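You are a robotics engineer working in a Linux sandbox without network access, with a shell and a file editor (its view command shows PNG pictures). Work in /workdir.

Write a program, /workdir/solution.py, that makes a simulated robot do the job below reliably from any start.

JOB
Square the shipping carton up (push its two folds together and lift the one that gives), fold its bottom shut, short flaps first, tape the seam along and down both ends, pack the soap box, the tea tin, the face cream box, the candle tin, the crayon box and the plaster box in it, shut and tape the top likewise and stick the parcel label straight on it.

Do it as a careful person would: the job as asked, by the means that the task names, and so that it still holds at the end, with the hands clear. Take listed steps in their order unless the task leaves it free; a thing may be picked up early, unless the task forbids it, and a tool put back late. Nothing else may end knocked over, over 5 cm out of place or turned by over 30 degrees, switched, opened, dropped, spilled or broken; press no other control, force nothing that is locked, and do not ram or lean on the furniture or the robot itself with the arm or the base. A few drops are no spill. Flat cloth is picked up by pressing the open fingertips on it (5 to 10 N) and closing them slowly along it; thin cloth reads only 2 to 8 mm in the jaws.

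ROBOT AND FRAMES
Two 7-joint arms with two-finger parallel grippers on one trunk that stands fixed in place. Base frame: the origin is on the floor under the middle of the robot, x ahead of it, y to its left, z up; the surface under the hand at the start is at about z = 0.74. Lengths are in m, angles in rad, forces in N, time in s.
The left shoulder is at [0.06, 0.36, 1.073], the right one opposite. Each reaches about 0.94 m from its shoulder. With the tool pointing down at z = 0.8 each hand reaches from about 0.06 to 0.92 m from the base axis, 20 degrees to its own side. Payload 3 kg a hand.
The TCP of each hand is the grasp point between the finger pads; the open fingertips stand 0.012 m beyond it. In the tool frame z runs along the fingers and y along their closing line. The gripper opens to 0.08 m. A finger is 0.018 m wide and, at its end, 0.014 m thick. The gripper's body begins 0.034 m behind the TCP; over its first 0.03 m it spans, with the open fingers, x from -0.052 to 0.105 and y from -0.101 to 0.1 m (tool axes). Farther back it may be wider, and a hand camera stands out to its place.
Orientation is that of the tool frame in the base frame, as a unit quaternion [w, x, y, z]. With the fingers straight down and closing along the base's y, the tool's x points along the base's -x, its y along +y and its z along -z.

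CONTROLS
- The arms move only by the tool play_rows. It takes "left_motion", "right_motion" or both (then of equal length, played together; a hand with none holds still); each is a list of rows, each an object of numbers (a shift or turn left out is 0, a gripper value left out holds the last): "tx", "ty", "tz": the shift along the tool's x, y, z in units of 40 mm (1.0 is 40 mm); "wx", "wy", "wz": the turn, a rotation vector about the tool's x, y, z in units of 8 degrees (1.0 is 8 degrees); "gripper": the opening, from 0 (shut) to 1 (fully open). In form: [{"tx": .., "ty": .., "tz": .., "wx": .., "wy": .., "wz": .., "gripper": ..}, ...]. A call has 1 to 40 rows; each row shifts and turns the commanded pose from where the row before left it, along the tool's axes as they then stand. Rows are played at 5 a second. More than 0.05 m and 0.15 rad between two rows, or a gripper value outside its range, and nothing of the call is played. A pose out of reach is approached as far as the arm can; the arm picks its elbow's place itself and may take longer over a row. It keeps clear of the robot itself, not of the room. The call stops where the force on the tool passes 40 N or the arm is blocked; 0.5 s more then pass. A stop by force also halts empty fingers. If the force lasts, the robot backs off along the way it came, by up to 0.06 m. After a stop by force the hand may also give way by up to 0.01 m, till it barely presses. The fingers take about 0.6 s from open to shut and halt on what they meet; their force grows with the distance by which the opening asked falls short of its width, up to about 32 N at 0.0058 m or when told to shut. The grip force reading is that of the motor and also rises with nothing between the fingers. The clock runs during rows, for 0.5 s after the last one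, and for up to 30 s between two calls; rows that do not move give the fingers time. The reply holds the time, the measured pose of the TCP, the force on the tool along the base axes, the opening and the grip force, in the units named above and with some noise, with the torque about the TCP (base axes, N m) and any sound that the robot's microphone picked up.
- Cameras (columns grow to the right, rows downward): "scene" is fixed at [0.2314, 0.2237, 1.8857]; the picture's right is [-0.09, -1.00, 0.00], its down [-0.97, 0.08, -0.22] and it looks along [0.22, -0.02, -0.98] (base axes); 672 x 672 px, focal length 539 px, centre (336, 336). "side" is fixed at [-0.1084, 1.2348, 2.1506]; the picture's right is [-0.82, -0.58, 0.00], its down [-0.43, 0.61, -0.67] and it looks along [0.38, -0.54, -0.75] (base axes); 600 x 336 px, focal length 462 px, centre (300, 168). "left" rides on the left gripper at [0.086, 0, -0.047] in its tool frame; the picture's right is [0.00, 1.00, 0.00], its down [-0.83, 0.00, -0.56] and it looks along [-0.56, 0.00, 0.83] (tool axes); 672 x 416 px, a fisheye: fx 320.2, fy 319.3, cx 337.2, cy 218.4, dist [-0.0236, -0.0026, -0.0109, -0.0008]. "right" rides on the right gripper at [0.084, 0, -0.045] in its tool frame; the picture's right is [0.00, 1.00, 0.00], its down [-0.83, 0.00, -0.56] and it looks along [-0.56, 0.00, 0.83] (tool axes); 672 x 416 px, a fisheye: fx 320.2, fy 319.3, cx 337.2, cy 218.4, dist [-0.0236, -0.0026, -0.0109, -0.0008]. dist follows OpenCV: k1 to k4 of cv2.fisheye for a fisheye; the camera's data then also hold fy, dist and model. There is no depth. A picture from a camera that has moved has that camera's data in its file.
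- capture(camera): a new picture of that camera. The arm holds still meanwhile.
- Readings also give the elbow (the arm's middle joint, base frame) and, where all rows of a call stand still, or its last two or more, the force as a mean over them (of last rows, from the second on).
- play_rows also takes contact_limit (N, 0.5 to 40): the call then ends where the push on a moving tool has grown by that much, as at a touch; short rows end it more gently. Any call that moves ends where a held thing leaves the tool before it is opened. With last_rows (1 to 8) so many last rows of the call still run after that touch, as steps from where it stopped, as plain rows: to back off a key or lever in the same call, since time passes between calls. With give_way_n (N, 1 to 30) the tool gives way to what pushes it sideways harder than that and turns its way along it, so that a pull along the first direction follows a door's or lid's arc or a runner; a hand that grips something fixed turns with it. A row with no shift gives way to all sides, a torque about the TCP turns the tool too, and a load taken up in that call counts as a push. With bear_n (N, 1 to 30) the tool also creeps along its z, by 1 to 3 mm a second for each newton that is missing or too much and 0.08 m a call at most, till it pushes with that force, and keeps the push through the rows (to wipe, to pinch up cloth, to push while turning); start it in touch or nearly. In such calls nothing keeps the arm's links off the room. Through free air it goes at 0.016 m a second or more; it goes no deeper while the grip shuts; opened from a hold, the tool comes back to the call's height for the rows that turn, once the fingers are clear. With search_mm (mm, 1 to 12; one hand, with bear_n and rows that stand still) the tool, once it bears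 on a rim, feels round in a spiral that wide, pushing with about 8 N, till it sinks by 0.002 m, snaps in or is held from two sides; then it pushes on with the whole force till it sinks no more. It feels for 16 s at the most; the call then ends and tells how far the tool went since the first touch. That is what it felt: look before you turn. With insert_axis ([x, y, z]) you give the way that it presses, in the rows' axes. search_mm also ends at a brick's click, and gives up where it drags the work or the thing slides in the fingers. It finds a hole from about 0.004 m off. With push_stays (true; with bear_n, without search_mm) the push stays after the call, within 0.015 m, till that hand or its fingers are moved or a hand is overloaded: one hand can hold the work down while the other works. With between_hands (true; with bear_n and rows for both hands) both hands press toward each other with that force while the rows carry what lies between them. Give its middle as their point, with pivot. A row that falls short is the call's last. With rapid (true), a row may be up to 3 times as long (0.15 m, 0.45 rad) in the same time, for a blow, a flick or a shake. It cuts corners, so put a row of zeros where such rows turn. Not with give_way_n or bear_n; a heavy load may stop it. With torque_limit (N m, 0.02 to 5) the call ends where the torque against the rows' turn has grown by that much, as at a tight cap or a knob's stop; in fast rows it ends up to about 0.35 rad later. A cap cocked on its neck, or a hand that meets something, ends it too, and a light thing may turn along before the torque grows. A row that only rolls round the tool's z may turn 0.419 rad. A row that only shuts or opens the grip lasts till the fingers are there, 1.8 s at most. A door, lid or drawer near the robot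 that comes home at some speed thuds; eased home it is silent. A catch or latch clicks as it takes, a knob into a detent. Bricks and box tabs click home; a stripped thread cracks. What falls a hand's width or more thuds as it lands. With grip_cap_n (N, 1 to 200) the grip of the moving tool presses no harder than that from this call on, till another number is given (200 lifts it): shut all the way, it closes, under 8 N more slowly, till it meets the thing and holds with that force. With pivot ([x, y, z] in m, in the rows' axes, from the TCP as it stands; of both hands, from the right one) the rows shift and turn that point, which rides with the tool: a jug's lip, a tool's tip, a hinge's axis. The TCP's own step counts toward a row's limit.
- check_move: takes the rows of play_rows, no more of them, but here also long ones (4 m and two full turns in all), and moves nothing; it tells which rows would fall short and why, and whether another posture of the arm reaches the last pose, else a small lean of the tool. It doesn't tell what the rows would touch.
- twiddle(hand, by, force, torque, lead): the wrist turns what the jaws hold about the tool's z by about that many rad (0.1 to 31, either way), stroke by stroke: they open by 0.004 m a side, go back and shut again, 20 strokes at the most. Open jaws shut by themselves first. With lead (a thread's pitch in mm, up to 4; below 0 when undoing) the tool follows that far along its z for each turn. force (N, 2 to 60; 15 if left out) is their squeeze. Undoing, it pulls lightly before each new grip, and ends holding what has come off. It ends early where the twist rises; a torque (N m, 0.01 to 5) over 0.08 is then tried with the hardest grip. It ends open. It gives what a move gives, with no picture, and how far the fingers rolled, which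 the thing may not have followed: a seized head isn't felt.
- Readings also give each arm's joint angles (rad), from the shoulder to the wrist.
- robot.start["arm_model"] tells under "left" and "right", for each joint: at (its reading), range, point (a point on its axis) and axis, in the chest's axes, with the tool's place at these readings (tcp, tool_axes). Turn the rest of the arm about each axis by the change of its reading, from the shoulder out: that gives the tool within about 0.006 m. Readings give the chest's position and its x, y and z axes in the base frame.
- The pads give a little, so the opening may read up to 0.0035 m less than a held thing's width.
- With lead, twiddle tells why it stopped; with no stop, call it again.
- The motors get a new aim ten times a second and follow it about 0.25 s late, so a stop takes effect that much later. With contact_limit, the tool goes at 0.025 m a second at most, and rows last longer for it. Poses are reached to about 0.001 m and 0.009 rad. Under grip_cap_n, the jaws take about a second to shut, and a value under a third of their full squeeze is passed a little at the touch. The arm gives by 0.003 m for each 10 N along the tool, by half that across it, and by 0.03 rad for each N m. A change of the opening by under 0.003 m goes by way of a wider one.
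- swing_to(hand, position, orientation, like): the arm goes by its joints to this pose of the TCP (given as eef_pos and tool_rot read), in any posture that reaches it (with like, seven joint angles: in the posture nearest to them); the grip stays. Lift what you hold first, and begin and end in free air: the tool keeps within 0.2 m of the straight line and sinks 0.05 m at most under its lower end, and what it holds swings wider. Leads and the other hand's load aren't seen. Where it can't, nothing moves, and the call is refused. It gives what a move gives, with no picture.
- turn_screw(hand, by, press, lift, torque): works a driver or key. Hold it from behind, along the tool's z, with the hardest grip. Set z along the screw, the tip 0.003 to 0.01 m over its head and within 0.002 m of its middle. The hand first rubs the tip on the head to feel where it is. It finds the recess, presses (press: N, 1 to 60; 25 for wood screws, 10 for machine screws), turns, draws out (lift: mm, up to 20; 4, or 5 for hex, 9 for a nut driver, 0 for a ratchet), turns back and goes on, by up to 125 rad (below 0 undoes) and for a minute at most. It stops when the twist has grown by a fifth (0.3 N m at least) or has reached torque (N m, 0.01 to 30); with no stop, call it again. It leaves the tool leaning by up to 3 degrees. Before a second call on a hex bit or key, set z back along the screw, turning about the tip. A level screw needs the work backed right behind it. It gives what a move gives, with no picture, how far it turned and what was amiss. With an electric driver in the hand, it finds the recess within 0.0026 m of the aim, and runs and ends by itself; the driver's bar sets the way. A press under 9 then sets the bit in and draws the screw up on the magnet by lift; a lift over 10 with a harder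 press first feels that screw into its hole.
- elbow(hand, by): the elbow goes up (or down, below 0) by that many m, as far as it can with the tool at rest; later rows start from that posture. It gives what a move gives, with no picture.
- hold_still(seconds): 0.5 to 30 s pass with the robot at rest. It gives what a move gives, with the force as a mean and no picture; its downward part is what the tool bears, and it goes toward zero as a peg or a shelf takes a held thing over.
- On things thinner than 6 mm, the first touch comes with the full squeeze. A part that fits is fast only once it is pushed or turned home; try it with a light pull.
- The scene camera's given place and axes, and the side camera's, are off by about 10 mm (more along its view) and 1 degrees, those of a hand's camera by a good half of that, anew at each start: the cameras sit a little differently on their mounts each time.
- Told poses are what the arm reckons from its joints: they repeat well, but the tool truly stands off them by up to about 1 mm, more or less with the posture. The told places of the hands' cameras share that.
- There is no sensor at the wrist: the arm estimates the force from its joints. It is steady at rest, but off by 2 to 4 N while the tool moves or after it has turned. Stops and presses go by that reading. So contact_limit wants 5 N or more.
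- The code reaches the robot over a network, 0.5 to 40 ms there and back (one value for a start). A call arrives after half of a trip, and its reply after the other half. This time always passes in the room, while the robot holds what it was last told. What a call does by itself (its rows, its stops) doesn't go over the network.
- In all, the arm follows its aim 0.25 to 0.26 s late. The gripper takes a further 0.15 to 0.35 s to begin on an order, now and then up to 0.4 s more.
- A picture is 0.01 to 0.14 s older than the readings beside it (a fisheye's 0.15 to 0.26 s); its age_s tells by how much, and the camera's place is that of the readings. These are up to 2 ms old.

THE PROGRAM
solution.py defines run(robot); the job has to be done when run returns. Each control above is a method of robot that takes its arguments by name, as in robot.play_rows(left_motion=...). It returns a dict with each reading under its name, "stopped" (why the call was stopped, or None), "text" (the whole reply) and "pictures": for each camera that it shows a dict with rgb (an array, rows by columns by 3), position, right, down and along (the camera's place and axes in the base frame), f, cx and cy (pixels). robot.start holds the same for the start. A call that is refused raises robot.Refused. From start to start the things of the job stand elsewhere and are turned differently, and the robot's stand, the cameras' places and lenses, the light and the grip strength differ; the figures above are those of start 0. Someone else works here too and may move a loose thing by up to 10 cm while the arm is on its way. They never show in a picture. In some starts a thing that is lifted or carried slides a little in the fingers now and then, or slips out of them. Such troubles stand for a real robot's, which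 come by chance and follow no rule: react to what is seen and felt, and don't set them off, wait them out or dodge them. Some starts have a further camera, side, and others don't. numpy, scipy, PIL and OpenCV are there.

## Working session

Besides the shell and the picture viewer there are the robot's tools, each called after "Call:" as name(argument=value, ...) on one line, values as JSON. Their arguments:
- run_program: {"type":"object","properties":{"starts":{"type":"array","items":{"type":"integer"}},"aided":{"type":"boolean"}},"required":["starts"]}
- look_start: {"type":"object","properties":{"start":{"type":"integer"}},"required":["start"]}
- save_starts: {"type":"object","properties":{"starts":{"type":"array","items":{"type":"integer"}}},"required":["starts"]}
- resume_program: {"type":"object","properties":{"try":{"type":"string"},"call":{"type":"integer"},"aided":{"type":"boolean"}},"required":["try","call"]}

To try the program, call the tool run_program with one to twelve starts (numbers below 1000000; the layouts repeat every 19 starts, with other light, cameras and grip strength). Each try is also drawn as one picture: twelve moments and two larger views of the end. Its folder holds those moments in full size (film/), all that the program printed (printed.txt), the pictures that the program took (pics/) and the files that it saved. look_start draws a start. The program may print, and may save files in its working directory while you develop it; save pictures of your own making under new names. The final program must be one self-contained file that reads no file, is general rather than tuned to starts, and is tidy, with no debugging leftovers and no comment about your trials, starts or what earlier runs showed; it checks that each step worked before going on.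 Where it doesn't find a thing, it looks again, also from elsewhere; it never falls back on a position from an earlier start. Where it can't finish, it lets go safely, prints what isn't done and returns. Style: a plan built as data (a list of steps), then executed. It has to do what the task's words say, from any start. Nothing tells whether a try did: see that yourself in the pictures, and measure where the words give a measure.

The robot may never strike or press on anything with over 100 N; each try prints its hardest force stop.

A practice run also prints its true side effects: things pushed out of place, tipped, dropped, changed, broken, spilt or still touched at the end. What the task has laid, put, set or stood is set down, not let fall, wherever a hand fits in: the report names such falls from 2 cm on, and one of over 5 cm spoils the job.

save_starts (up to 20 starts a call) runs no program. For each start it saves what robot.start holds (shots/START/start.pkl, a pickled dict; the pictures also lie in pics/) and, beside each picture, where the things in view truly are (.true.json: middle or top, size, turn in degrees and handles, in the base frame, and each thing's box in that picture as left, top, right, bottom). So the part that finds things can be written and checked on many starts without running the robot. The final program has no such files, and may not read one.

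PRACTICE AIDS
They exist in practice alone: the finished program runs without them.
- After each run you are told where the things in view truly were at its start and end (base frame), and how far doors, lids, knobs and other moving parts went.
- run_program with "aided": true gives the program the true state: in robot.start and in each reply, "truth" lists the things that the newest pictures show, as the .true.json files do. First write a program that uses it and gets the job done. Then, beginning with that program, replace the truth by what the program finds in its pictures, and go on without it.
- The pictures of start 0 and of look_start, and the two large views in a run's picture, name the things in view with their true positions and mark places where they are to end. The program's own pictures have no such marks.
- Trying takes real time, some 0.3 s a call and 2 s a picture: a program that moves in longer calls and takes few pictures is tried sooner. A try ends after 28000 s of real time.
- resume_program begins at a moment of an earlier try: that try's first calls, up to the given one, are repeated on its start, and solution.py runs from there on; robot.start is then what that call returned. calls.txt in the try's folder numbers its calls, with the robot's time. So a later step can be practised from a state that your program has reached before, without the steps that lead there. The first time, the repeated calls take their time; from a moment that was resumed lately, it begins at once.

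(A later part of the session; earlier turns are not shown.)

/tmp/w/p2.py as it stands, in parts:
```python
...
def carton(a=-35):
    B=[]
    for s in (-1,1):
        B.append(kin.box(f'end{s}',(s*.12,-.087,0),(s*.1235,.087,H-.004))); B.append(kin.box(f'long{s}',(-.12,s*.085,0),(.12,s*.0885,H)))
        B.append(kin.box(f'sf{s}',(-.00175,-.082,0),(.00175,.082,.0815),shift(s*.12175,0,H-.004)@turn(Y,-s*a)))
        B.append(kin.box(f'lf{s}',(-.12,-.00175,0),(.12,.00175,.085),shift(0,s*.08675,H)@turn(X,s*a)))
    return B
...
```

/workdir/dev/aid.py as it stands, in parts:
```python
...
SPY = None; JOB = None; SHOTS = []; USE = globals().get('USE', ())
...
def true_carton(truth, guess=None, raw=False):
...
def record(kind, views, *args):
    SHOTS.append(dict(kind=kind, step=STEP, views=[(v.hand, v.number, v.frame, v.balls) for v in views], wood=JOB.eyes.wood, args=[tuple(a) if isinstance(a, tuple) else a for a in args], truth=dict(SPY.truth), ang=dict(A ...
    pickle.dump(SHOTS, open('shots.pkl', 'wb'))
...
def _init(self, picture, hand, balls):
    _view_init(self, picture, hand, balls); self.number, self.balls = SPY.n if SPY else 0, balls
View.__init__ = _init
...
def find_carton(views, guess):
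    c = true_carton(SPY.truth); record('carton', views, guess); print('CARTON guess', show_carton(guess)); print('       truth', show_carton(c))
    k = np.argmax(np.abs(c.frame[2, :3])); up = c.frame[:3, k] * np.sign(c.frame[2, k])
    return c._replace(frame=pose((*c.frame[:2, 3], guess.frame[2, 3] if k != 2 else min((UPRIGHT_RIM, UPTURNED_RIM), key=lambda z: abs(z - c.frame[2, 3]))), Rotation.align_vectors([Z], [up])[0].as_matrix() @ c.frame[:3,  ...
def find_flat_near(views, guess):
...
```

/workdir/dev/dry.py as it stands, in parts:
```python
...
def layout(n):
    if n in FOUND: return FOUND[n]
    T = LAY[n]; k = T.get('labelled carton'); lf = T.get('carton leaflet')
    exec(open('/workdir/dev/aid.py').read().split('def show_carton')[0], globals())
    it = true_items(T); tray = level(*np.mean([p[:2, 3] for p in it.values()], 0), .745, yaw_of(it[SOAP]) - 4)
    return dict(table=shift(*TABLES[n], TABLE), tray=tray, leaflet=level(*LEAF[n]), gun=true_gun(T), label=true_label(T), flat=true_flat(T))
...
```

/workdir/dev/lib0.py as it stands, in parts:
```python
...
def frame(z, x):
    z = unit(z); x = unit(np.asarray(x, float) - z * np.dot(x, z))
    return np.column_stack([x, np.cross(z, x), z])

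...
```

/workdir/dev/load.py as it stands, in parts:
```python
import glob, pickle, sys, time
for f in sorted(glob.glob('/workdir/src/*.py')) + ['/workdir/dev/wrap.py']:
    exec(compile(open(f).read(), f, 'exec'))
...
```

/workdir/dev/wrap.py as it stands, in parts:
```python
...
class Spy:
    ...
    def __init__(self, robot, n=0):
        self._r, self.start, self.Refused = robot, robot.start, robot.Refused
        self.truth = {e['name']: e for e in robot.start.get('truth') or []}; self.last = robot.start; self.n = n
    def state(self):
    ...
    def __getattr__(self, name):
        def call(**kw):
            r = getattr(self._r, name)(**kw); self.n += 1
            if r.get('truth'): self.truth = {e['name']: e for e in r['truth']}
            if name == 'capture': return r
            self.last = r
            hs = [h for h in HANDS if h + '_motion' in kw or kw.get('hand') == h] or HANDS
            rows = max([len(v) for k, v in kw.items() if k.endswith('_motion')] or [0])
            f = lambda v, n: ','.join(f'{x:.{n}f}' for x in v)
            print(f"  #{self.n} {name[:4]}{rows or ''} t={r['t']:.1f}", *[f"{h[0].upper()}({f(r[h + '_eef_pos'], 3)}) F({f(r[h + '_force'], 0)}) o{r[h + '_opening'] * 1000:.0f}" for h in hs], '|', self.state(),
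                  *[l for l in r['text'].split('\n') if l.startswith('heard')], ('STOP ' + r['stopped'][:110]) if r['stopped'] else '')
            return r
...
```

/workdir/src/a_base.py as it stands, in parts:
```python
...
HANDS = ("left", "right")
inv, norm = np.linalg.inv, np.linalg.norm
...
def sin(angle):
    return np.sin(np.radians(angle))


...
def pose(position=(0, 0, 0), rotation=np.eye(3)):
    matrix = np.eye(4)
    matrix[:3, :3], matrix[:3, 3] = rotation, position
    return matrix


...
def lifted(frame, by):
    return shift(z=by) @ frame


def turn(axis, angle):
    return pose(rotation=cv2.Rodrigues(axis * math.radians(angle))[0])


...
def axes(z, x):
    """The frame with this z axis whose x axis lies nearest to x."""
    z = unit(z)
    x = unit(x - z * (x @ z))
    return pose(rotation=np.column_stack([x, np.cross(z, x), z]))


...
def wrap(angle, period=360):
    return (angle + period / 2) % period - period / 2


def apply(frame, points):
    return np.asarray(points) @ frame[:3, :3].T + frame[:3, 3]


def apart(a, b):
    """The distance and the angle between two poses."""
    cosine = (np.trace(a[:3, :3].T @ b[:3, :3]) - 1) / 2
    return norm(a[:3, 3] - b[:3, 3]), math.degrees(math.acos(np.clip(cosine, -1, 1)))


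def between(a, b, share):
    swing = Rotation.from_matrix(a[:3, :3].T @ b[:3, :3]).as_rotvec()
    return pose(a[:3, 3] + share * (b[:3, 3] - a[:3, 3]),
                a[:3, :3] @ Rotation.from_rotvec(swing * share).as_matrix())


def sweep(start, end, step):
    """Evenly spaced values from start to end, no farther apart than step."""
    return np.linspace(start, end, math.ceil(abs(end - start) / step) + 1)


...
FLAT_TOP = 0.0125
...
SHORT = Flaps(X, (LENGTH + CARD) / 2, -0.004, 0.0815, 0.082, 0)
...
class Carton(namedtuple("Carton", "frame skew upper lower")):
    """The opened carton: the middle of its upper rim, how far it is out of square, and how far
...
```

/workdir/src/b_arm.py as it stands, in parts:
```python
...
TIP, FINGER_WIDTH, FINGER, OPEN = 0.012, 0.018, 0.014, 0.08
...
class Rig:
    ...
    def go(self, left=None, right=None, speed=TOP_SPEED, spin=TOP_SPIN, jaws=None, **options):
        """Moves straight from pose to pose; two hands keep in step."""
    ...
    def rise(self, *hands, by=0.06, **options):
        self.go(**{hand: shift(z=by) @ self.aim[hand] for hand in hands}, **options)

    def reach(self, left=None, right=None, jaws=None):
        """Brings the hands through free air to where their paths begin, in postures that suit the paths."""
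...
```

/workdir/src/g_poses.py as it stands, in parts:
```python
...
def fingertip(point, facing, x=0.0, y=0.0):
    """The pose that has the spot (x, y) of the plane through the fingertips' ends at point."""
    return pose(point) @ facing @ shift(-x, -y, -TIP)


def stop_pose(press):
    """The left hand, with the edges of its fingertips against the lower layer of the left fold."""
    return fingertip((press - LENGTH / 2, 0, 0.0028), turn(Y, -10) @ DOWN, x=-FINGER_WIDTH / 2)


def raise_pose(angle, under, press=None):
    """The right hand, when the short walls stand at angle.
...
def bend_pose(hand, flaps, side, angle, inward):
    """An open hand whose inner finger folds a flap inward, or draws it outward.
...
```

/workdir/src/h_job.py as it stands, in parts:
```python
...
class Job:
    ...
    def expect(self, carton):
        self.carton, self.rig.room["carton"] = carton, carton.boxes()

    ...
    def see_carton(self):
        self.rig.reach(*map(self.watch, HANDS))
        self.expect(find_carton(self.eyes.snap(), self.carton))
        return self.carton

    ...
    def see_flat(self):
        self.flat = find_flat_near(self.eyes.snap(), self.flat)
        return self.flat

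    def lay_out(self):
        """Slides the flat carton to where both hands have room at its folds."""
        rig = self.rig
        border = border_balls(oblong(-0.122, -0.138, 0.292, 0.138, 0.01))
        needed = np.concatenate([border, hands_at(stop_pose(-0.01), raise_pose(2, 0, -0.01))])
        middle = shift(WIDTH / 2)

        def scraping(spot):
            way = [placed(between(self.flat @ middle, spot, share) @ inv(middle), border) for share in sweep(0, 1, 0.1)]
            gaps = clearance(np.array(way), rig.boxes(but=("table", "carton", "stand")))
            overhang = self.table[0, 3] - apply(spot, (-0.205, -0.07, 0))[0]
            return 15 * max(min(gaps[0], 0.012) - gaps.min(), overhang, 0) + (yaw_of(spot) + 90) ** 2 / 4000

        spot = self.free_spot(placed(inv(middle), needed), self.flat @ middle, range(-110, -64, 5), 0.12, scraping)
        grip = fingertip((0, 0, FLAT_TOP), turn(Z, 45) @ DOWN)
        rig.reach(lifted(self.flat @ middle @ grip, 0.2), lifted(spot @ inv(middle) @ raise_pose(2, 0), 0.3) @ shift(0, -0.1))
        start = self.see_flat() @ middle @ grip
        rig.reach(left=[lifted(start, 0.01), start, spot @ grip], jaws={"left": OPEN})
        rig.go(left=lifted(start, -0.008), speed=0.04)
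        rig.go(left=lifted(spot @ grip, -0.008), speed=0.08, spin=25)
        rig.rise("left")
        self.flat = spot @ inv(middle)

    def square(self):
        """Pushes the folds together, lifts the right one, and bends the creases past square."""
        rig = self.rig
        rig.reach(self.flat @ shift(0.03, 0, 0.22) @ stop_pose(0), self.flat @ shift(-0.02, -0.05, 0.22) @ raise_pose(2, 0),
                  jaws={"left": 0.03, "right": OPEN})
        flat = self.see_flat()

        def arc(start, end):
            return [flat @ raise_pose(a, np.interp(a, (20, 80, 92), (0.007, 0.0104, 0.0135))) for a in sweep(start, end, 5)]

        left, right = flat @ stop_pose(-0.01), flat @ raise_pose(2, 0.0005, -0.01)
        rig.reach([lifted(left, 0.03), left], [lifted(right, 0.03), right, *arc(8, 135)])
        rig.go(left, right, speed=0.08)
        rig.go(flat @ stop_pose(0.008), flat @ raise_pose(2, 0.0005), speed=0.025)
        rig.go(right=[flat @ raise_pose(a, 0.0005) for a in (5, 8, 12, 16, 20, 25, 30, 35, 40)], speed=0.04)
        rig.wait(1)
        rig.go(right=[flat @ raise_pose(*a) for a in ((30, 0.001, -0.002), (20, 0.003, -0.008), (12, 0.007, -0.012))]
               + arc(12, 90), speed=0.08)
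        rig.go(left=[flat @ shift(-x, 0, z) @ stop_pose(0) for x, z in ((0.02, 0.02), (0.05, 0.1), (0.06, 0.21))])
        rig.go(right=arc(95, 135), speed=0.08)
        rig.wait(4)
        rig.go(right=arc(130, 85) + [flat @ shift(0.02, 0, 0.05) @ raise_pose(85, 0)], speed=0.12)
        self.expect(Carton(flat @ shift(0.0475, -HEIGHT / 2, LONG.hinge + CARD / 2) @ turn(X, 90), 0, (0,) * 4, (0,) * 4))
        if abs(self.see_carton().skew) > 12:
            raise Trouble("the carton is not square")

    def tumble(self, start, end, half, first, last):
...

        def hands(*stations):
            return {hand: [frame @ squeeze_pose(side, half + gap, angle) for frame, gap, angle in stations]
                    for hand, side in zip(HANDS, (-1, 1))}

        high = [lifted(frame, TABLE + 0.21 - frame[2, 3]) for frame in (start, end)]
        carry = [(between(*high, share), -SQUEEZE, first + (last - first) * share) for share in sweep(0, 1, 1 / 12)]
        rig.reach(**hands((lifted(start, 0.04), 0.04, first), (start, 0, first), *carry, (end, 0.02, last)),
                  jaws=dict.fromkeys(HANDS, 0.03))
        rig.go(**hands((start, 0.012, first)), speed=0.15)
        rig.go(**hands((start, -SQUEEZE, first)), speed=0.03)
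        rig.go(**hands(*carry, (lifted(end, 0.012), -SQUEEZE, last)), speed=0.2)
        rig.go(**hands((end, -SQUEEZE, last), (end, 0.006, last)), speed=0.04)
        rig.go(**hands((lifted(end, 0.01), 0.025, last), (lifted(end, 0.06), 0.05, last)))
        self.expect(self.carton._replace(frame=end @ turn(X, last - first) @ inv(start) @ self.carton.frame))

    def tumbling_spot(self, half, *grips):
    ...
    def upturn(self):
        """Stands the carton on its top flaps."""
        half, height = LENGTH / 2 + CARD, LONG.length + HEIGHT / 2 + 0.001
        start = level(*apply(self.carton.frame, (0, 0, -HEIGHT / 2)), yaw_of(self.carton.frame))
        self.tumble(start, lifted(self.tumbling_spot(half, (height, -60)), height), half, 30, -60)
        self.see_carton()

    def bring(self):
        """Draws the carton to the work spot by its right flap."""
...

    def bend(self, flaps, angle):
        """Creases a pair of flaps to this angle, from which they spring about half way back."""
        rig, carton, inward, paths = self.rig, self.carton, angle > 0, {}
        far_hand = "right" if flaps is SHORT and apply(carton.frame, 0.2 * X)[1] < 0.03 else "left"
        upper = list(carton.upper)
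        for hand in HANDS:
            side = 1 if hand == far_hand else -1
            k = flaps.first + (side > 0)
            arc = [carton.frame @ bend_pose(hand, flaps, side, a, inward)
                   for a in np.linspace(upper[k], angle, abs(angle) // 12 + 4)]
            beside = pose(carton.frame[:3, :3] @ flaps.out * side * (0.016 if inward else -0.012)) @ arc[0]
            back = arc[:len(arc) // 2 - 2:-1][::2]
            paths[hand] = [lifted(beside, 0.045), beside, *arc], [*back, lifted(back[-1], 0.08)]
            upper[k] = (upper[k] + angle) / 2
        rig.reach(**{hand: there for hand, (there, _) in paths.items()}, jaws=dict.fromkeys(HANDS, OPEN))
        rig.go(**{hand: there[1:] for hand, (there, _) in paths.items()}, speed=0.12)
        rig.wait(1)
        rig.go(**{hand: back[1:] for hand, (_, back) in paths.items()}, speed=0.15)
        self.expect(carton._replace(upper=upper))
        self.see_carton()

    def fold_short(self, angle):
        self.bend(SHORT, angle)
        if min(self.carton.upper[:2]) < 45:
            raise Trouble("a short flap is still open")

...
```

```bash
cd /workdir; python3 - <<'EOF'
import re
def sub(f, a, b):
    s = open(f).read(); assert s.count(a) == 1, (f, a, s.count(a)); open(f, 'w').write(s.replace(a, b))
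J = 'src/h_job.py'
s = open(J).read()
i, j = s.index("        grip = fingertip((0, 0, FLAT_TOP)"), s.index("    def square(self)")
s = s[:i] + '''
        def hands(*stations):
            return {hand: [lifted(drag_pose(hand, between(self.flat @ middle, spot, share) @ inv(middle)), z)
                           for share, z in stations] for hand in HANDS}

        rig.reach(**hands((0, 0.2)), jaws=dict.fromkeys(HANDS, 0.004))
        self.see_flat()
        slide = [(share, -0.0045) for share in sweep(0, 1, 1 / (1 + apart(self.flat, spot)[1] // 10))]
        rig.reach(**hands((0, 0.012), *slide))
        rig.go(**hands(slide[0]), speed=0.025)
        rig.go(**hands(*slide), speed=0.08)
        rig.rise(*HANDS)
        self.flat = spot @ inv(middle)

''' + s[j:]
open(J, 'w').write(s)
sub(J, '''        rig.go(left, right, speed=0.08)
        rig.go(flat @ stop_pose(0.008), flat @ raise_pose(2, 0.0005), speed=0.025)''',
'''        rig.go(lifted(left, 0.005), right, speed=0.08)
        rig.go([left, flat @ stop_pose(0.008)], [right, flat @ raise_pose(2, 0.0005)], speed=0.02)''')
sub(J, '''half, 30, -60)
        self.see_carton()''', '''half, 30, -60)
        # Named this way round, it will be turned clockwise, so that its dragging flaps keep it square.
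        self.expect(self.carton._replace(frame=self.carton.frame @ turn(Z, 180)))
        self.see_carton()''')
sub(J, '''            arc = [carton.frame @ bend_pose(hand, flaps, side, a, inward)
                   for a in np.linspace(upper[k], angle, abs(angle) // 12 + 4)]
''', '''            arc = [carton.frame @ bend_pose(hand, flaps, side, a, inward)
                   for a in np.linspace(upper[k], angle, 31 if sway else abs(angle) // 12 + 4)]
''')
sub(J, '''            back = arc[:len(arc) // 2 - 2:-1][::2]
''', '''            back = [arc[round(share * (len(arc) - 1))] for share in (0.85, 0.7, 0.5)]
            arc = [pose(carton.frame[:3, 1] * sway * sin(60 * n) * (n > 6)) @ tool for n, tool in enumerate(arc)]
''')
sub(J, "{hand: back[1:] for hand", "{hand: back for hand")
sub(J, '''    def bend(self, flaps, angle):
        """Creases a pair of flaps to this angle, from which they spring about half way back."""''',
'''    def bend(self, flaps, angle, sway=0.0):
        """Creases a pair of flaps to this angle, from which they spring about half way back.

        Swaying to and fro on the table lets a carton that is out of square give way to them.
        """''')
sub(J, '''    def fold_short(self, angle):
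        self.bend(SHORT, angle)''', '''    def fold_short(self, angle):
        self.bend(SHORT, angle, 0.011 if abs(self.carton.skew) > 1.5 else 0)''')
sub('src/g_poses.py', '''def stop_pose(press):''', '''def drag_pose(hand, flat):
    """In the base frame: a hand that leans to its own side, with its fingertips on the flat carton."""
    own, point = (1, (-0.03, 0, 0.01)) if hand == "left" else (-1, (0.19, 0, FLAT_TOP))
    return fingertip(apply(flat, point), turn(X, -15 * own) @ axes(-Z, own * Y), x=FINGER_WIDTH / 2)


def stop_pose(press):''')
sub('dev/aid.py', "c = true_carton(SPY.truth); record('carton', views, guess);", """c = true_carton(SPY.truth)
    if np.trace(c.frame[:3, :2].T @ guess.frame[:3, :2]) < 0: c = Carton(c.frame @ turn(Z, 180), c.skew, *[[a[k] for k in (1, 0, 3, 2)] for a in c[2:]])
    record('carton', views, guess, c);""")
sub('dev/aid.py', "SPY.n if SPY else 0", "SPY.shots if SPY else 0")
sub('dev/wrap.py', "if name == 'capture': return r", "if name == 'capture': self.shots += 1; return r")
sub('dev/wrap.py', "self.n = n", "self.n = n; self.shots = 0")
EOF
cat > dev/sub.py <<'EOF'
def sub(f, a, b):
    f = f if '/' in f else [p for p in __import__('glob').glob('/workdir/src/' + f + '_*.py')][0]
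    s = open(f).read(); assert s.count(a) == 1, (f, a, s.count(a)); open(f, 'w').write(s.replace(a, b))
def span(f, a, b, new):
    """replace from the start of a up to (not including) b"""
    f = f if '/' in f else [p for p in __import__('glob').glob('/workdir/src/' + f + '_*.py')][0]
    s = open(f).read(); assert s.count(a) == 1, (f, a, s.count(a)); i = s.index(a); j = s.index(b, i + 1) if b else len(s); open(f, 'w').write(s[:i] + new + s[j:])
EOF
ls runs/033_start6/pics | head -12 | tr '\n' ' '; cat dev/dryall; timeout 550 dev/dryall 0 3 12 18
```

```text
000_left.json 000_left.png 000_right.json 000_right.png 000_scene.json 000_scene.png 000_side.json 000_side.png 003_left.json 003_left.png 004_right.json 004_right.png #!/bin/bash
export OMP_NUM_THREADS=1; cd /workdir; A=(); B=(); k=0
for s in "$@"; do if [ $((k%2)) = 0 ]; then A+=($s); else B+=($s); fi; k=$((k+1)); done
python3 dev/dry.py ${A[@]} > /tmp/w/o1 2>&1 & python3 dev/dry.py ${B[@]} > /tmp/w/o2 2>&1; wait; cat /tmp/w/o1 /tmp/w/o2 | cut -c1-200
0 total t=523 swings=13 calls=298 edge 0.25 work (0.3967,0.1784,0.7400,11.0)
12 total t=516 swings=12 calls=295 edge 0.4 work (0.5090,0.0890,0.7400,-2.0)
3 total t=519 swings=11 calls=294 edge 0.45 work (0.5670,0.0222,0.7400,-10.0)
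18 total t=548 swings=17 calls=309 edge 0.26 work (0.3870,0.1842,0.7400,12.0)
```

```bash
cd /workdir; cat > dev/lg <<'EOF'
#!/bin/bash
# lg run_glob first last : compact log of steps
for d in /workdir/runs/$1*; do echo "--- $(basename $d)"; awk -v a=${2:-0} -v b=${3:-99} '/^== /{k=$2} k>=a&&k<=b' $d/log.txt | grep -v '^ *[~^]*$' | grep -v "${4:-hold t=}" | sed -e 's/0\.\([0-9]\)/.\1/g; s/ bw=[0-9]*//; s/ rw=[0-9]*//; s/, /,/g; s/ (the readings.*//; s/  */ /g' | cut -c1-200; done
EOF
chmod +x dev/lg; ./build dev/wrap.py dev/aid.py dev/exe.py
```

```text
1636 solution.py
```

Call:
run_program(starts=[18,12,3,0], aided=true)

```text
start 18: the program ran to its end; ended at 48 s after 34 calls; force stops 1, the hardest at 40 N; side effects: parcel back is still touched; parcel left is still touched; picture: runs/036_start18/film.png
truly, at the start (base frame, m): shipping carton middle [0.377, 0.271, 0.742], turned -3.0 degrees; soap box middle [0.645, 0.472, 0.758], turned 168.0 degrees; shipping carton inside top [0.374, 0.226, 0.828], turned -3.0 degrees; tea tin middle [0.549, 0.498, 0.765], turned -175.0 degrees; face cream box middle [0.452, 0.524, 0.765], turned 161.0 degrees; candle tin middle [0.668, 0.555, 0.761], turned 130.0 degrees; crayon box middle [0.571, 0.581, 0.754], turned 163.0 degrees; plaster box middle [0.474, 0.607, 0.757], turned 169.0 degrees; parcel label middle [0.474, -0.378, 0.815], turned -85.0 degrees; shipping carton front bottom flap middle [0.371, 0.177, 0.742], turned to 0.0 degrees (shut 90.0, open 0.0); shipping carton left bottom flap middle [0.336, 0.183, 0.749], turned to 0.0 degrees (shut 90.0, open 0.0); shipping carton back bottom flap middle [0.541, 0.167, 0.752], turned to 0.0 degrees (shut 90.0, open 0.0);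 blue tape gun middle [0.443, -0.157, 0.769], turned 3.0 degrees; shipping carton left wall middle [0.342, 0.273, 0.749], turned to 2.0 degrees (shut 90.0, open 0.0); shipping carton back wall middle [0.546, 0.261, 0.752], turned to 178.0 degrees (shut 90.0, open 0.0); shipping carton left top flap middle [0.347, 0.363, 0.749], turned to 0.0 degrees (shut 90.0, open 0.0)
truly, at the end (base frame, m): soap box middle [0.645, 0.472, 0.758], turned 168.0 degrees; shipping carton inside top [0.37, 0.235, 0.828], turned -16.0 degrees; tea tin middle [0.549, 0.498, 0.765], turned -175.0 degrees; face cream box middle [0.452, 0.524, 0.765], turned 161.0 degrees; candle tin middle [0.668, 0.555, 0.761], turned 130.0 degrees; crayon box middle [0.571, 0.581, 0.754], turned 163.0 degrees; plaster box middle [0.474, 0.607, 0.757], turned 169.0 degrees; parcel label middle [0.474, -0.378, 0.815], turned -85.0 degrees; shipping carton left wall middle [0.348, 0.288, 0.749], turned to 2.0 degrees (shut 90.0, open 0.0); shipping carton back wall middle [0.545, 0.233, 0.752], turned to 178.0 degrees (shut 90.0, open 0.0); shipping carton back bottom flap middle [0.52, 0.142, 0.752], turned to 0.0 degrees (shut 90.0, open 0.0); shipping carton left bottom flap middle [0.324, 0.201, 0.749], turned to 0.0 degrees (shut 90.0, open 0.0); shipping carton front bottom flap middle [0.357, 0.188, 0.742], turned to 0.2 degrees (shut 90.0, open 0.0); shipping carton left top flap middle [0.372, 0.374, 0.749], turned to 0.0 degrees (shut 90.0, open 0.0); shipping carton front top flap middle [0.407, 0.369, 0.742], turned to 0.1 degrees (shut 90.0, open 0.0); shipping carton back top flap middle [0.571, 0.323, 0.752], turned to 0.0 degrees (shut 90.0, open 0.0)
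truly, parts that move: shipping carton front bottom flap turns from 90 (shut) to 0 (open) degrees: 0 at the start, 0 to 0.2 on the way, 0.2 at the end; shipping carton left bottom flap turns from 90 (shut) to 0 (open) degrees: 0 at the start, 0 to 0 on the way, 0 at the end; shipping carton back bottom flap turns from 90 (shut) to 0 (open) degrees: 0 at the start, 0 to 0 on the way, 0 at the end; shipping carton left wall turns from 90 (shut) to 0 (open) degrees: 2 at the start, 2 to 2 on the way, 2 at the end; shipping carton back wall turns from 90 (shut) to 0 (open) degrees: 178 at the start, 178 to 178 on the way, 178 at the end; shipping carton left top flap turns from 90 (shut) to 0 (open) degrees: 0 at the start, 0 to 0 on the way, 0 at the end; shipping carton front top flap turns from 90 (shut) to 0 (open) degrees: 0 at the start, 0 to 0.1 on the way, 0.1 at the end; shipping carton back top flap turns from 90 (shut) to 0 (open) degrees: 0 at the start, 0 to 0 on the way, 0 at the end
failed at 1 make room round the flat carton  short of its aim")
<run_path>.Trouble: stopped in row 7 (left hand): the force on the tool passed its limit at 40 N (the readings are from after the stop); the commanded pose is now the measured one

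start 12: the program ran to its end; ended at 206 s after 123 calls; force stops 0; side effects: none; picture: runs/036_start12/film.png
truly, at the start (base frame, m): shipping carton middle [0.573, 0.151, 0.742], turned -93.0 degrees; soap box middle [0.839, 0.378, 0.758], turned 170.0 degrees; shipping carton inside top [0.529, 0.153, 0.828], turned -93.0 degrees; tea tin middle [0.741, 0.399, 0.765], turned -173.0 degrees; face cream box middle [0.643, 0.421, 0.765], turned 163.0 degrees; candle tin middle [0.857, 0.461, 0.761], turned 132.0 degrees; crayon box middle [0.76, 0.483, 0.754], turned 165.0 degrees; plaster box middle [0.662, 0.505, 0.757], turned 171.0 degrees; parcel label middle [0.641, -0.369, 0.815], turned -101.0 degrees; shipping carton back bottom flap middle [0.47, -0.013, 0.752], turned to 0.0 degrees (shut 90.0, open 0.0); shipping carton back wall middle [0.563, -0.019, 0.752], turned to 178.0 degrees (shut 90.0, open 0.0); shipping carton left bottom flap middle [0.485, 0.191, 0.749], turned to 0.0 degrees (shut 90.0, open 0.0); shipping carton left wall middle [0.575, 0.186, 0.749], turned to 2.0 degrees (shut 90.0, open 0.0); shipping carton back top flap middle [0.657, -0.024, 0.752], turned to 0.0 degrees (shut 90.0, open 0.0); shipping carton front bottom flap middle [0.48, 0.156, 0.742], turned to 0.0 degrees (shut 90.0, open 0.0); blue tape gun middle [0.586, -0.202, 0.769], turned -9.0 degrees
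truly, at the end (base frame, m): soap box middle [0.839, 0.378, 0.758], turned 170.0 degrees; tea tin middle [0.741, 0.399, 0.765], turned -173.0 degrees; face cream box middle [0.643, 0.421, 0.765], turned 163.0 degrees; candle tin middle [0.857, 0.461, 0.761], turned 132.0 degrees; crayon box middle [0.76, 0.483, 0.754], turned 165.0 degrees; plaster box middle [0.662, 0.505, 0.757], turned 171.0 degrees; parcel label middle [0.641, -0.369, 0.815], turned -101.0 degrees; blue tape gun middle [0.598, -0.204, 0.769], turned -9.0 degrees
truly, parts that move: shipping carton back bottom flap turns from 90 (shut) to 0 (open) degrees: 0 at the start, -0.8 to 90.3 on the way, 89.6 at the end; shipping carton back wall turns from 90 (shut) to 0 (open) degrees: 178 at the start, 45 to 178 on the way, 90.5 at the end; shipping carton left bottom flap turns from 90 (shut) to 0 (open) degrees: 0 at the start, 0 to 124.5 on the way, 89.7 at the end; shipping carton left wall turns from 90 (shut) to 0 (open) degrees: 2 at the start, 2 to 135 on the way, 89.6 at the end; shipping carton back top flap turns from 90 (shut) to 0 (open) degrees: 0 at the start, 0 to 6.3 on the way, 6.3 at the end; shipping carton front bottom flap turns from 90 (shut) to 0 (open) degrees: 0 at the start, -1.6 to 90.3 on the way, 89.6 at the end; shipping carton front top flap turns from 90 (shut) to 0 (open) degrees: 0 at the start, -0.2 to 0.2 on the way, -0.1 at the end; shipping carton right wall turns from 90 (shut) to 0 (open) degrees: 2 at the start, 2 to 89 on the way, 87.9 at the end
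failed at 9 put the tape gun back ^^^^^^^^^^^^^^^^^^^^^^^^^^^
  File "scipy/spatial/transform/_rotation.pyx", line 3560, in scipy.spatial.transform._rotation.Rotation.align_vectors
ValueError: Cannot align zero length primary vectors

start 3: the program ran to its end; ended at 290 s after 186 calls; force stops 0; side effects: none; picture: runs/036_start3/film.png
truly, at the start (base frame, m): shipping carton middle [0.599, 0.059, 0.742], turned -82.0 degrees; soap box middle [0.561, 0.328, 0.758], turned 59.0 degrees; shipping carton inside top [0.555, 0.053, 0.828], turned -82.0 degrees; tea tin middle [0.617, 0.41, 0.765], turned 76.0 degrees; face cream box middle [0.674, 0.493, 0.765], turned 52.0 degrees; candle tin middle [0.632, 0.279, 0.761], turned 21.0 degrees; crayon box middle [0.688, 0.362, 0.754], turned 54.0 degrees; plaster box middle [0.745, 0.445, 0.757], turned 60.0 degrees; parcel label middle [0.691, -0.48, 0.815], turned -80.0 degrees; shipping carton back bottom flap middle [0.53, -0.123, 0.752], turned to 0.0 degrees (shut 90.0, open 0.0); shipping carton front bottom flap middle [0.506, 0.046, 0.742], turned to 0.0 degrees (shut 90.0, open 0.0); shipping carton right bottom flap middle [0.539, -0.157, 0.745], turned to -0.0 degrees (shut 90.0, open 0.0); shipping carton left bottom flap middle [0.505, 0.081, 0.749], turned to 0.0 degrees (shut 90.0, open 0.0); shipping carton back wall middle [0.623, -0.109, 0.752], turned to 178.0 degrees (shut 90.0, open 0.0); shipping carton right wall middle [0.628, -0.144, 0.745], turned to 2.0 degrees (shut 90.0, open 0.0); shipping carton left wall middle [0.594, 0.094, 0.749], turned to 2.0 degrees (shut 90.0, open 0.0)
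truly, at the end (base frame, m): shipping carton middle [0.595, 0.063, 0.885], turned -3.0 degrees; soap box middle [0.561, 0.328, 0.758], turned 59.0 degrees; shipping carton inside top [0.593, 0.02, 0.798], turned -3.0 degrees; tea tin middle [0.617, 0.41, 0.765], turned 76.0 degrees; face cream box middle [0.674, 0.493, 0.765], turned 52.0 degrees; candle tin middle [0.632, 0.279, 0.761], turned 21.0 degrees; crayon box middle [0.688, 0.362, 0.754], turned 54.0 degrees; plaster box middle [0.745, 0.445, 0.757], turned 60.0 degrees; parcel label middle [0.691, -0.48, 0.815], turned -80.0 degrees; shipping carton left top flap middle [0.468, -0.054, 0.906], turned to -0.2 degrees (shut 90.0, open 0.0); shipping carton front top flap middle [0.593, 0.009, 0.962], turned to -1.3 degrees (shut 90.0, open 0.0); shipping carton back top flap middle [0.587, -0.129, 0.86], turned to 5.1 degrees (shut 90.0, open 0.0); shipping carton left wall middle [0.47, -0.001, 0.834], turned to 89.7 degrees (shut 90.0, open 0.0); shipping carton right top flap middle [0.711, -0.065, 0.907], turned to 1.2 degrees (shut 90.0, open 0.0); shipping carton front bottom flap middle [0.596, 0.082, 0.803], turned to 50.9 degrees (shut 90.0, open 0.0); shipping carton left bottom flap middle [0.515, 0.026, 0.795], turned to 87.6 degrees (shut 90.0, open 0.0)
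truly, parts that move: shipping carton back bottom flap turns from 90 (shut) to 0 (open) degrees: 0 at the start, -1 to 90.3 on the way, 60.5 at the end; shipping carton front bottom flap turns from 90 (shut) to 0 (open) degrees: 0 at the start, -1.9 to 89.9 on the way, 50.9 at the end; shipping carton right bottom flap turns from 90 (shut) to 0 (open) degrees: -0 at the start, -0 to 126.9 on the way, 86.6 at the end; shipping carton left bottom flap turns from 90 (shut) to 0 (open) degrees: 0 at the start, 0 to 124.9 on the way, 87.6 at the end; shipping carton back wall turns from 90 (shut) to 0 (open) degrees: 178 at the start, 45 to 178 on the way, 90.3 at the end; shipping carton right wall turns from 90 (shut) to 0 (open) degrees: 2 at the start, 2 to 135.1 on the way, 89.7 at the end; shipping carton left wall turns from 90 (shut) to 0 (open) degrees: 2 at the start, 2 to 135 on the way, 89.7 at the end; shipping carton left top flap turns from 90 (shut) to 0 (open) degrees: 0 at the start, -0.2 to 0 on the way, -0.2 at the end
failed at 11 bring it into the tape gun's reach ~~~~~~^^^^^^^^^^^^^^^^^^^^^^
  File "solution.py", line 1301, in bring
    raise Trouble("the carton does not follow to the work spot")
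<run_path>.Trouble: the carton does not follow to the work spot

start 0: the program ran to its end; ended at 153 s after 93 calls; force stops 0; side effects: parcel back bottom is still touched; parcel front bottom is still touched; picture: runs/036_start0/film.png
truly, at the start (base frame, m): soap box middle [0.54, 0.597, 0.758], turned 8.0 degrees; shipping carton inside top [0.435, 0.255, 0.828], turned -110.0 degrees; tea tin middle [0.64, 0.606, 0.765], turned 25.0 degrees; face cream box middle [0.739, 0.616, 0.765], turned 1.0 degrees; candle tin middle [0.548, 0.511, 0.761], turned -30.0 degrees; crayon box middle [0.648, 0.521, 0.754], turned 3.0 degrees; plaster box middle [0.747, 0.53, 0.757], turned 9.0 degrees; parcel label middle [0.479, -0.321, 0.815], turned -106.0 degrees; shipping carton back wall middle [0.419, 0.08, 0.752], turned to 178.0 degrees (shut 90.0, open 0.0); shipping carton back bottom flap middle [0.331, 0.111, 0.752], turned to 0.0 degrees (shut 90.0, open 0.0); shipping carton back top flap middle [0.508, 0.048, 0.752], turned to 0.0 degrees (shut 90.0, open 0.0); shipping carton left bottom flap middle [0.404, 0.303, 0.749], turned to 0.0 degrees (shut 90.0, open 0.0); blue tape gun middle [0.472, -0.166, 0.769], turned 3.0 degrees; shipping carton front bottom flap middle [0.388, 0.271, 0.742], turned to 0.0 degrees (shut 90.0, open 0.0); shipping carton front top flap middle [0.565, 0.208, 0.742], turned to 0.0 degrees (shut 90.0, open 0.0); shipping carton left wall middle [0.488, 0.273, 0.749], turned to 2.0 degrees (shut 90.0, open 0.0)
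truly, at the end (base frame, m): shipping carton middle [0.394, 0.239, 0.876], turned -170.0 degrees; soap box middle [0.54, 0.597, 0.758], turned 8.0 degrees; shipping carton inside top [0.41, 0.153, 0.919], turned -170.0 degrees; tea tin middle [0.64, 0.606, 0.765], turned 25.0 degrees; face cream box middle [0.739, 0.616, 0.765], turned 1.0 degrees; candle tin middle [0.548, 0.511, 0.761], turned -30.0 degrees; crayon box middle [0.648, 0.521, 0.754], turned 3.0 degrees; plaster box middle [0.747, 0.53, 0.757], turned 9.0 degrees; parcel label middle [0.479, -0.321, 0.815], turned -106.0 degrees; shipping carton right bottom flap middle [0.33, 0.137, 0.921], turned to 89.7 degrees (shut 90.0, open 0.0); shipping carton front bottom flap middle [0.402, 0.196, 0.926], turned to 89.4 degrees (shut 90.0, open 0.0); shipping carton back bottom flap middle [0.412, 0.109, 0.925], turned to 89.0 degrees (shut 90.0, open 0.0); shipping carton right wall middle [0.287, 0.132, 0.874], turned to 88.1 degrees (shut 90.0, open 0.0); shipping carton back wall middle [0.419, 0.067, 0.872], turned to 91.9 degrees (shut 90.0, open 0.0); shipping carton left bottom flap middle [0.484, 0.167, 0.921], turned to 89.7 degrees (shut 90.0, open 0.0); shipping carton right top flap middle [0.287, 0.134, 0.784], turned to 0.5 degrees (shut 90.0, open 0.0)
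truly, parts that move: shipping carton back wall turns from 90 (shut) to 0 (open) degrees: 178 at the start, 45 to 178 on the way, 91.9 at the end; shipping carton back bottom flap turns from 90 (shut) to 0 (open) degrees: 0 at the start, -1.4 to 90.3 on the way, 89 at the end; shipping carton back top flap turns from 90 (shut) to 0 (open) degrees: 0 at the start, 0 to 0 on the way, 0 at the end; shipping carton left bottom flap turns from 90 (shut) to 0 (open) degrees: 0 at the start, 0 to 128.8 on the way, 89.7 at the end; shipping carton front bottom flap turns from 90 (shut) to 0 (open) degrees: 0 at the start, -3.3 to 89.4 on the way, 89.4 at the end; shipping carton front top flap turns from 90 (shut) to 0 (open) degrees: 0 at the start, 0 to 0.1 on the way, 0.1 at the end; shipping carton left wall turns from 90 (shut) to 0 (open) degrees: 2 at the start, 2 to 135 on the way, 88.1 at the end; shipping carton right wall turns from 90 (shut) to 0 (open) degrees: 2 at the start, 2 to 90 on the way, 88.1 at the end
failed at 6 fold the bottom's long flaps ^^^^^^^^^^^^^^^^^^^^^^^^^^^^^^^^^^^
  File "solution.py", line 408, in play
    raise Trouble(self.reply["stopped"] or "an arm fell short of its aim")
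<run_path>.Trouble: an arm fell short of its aim
```

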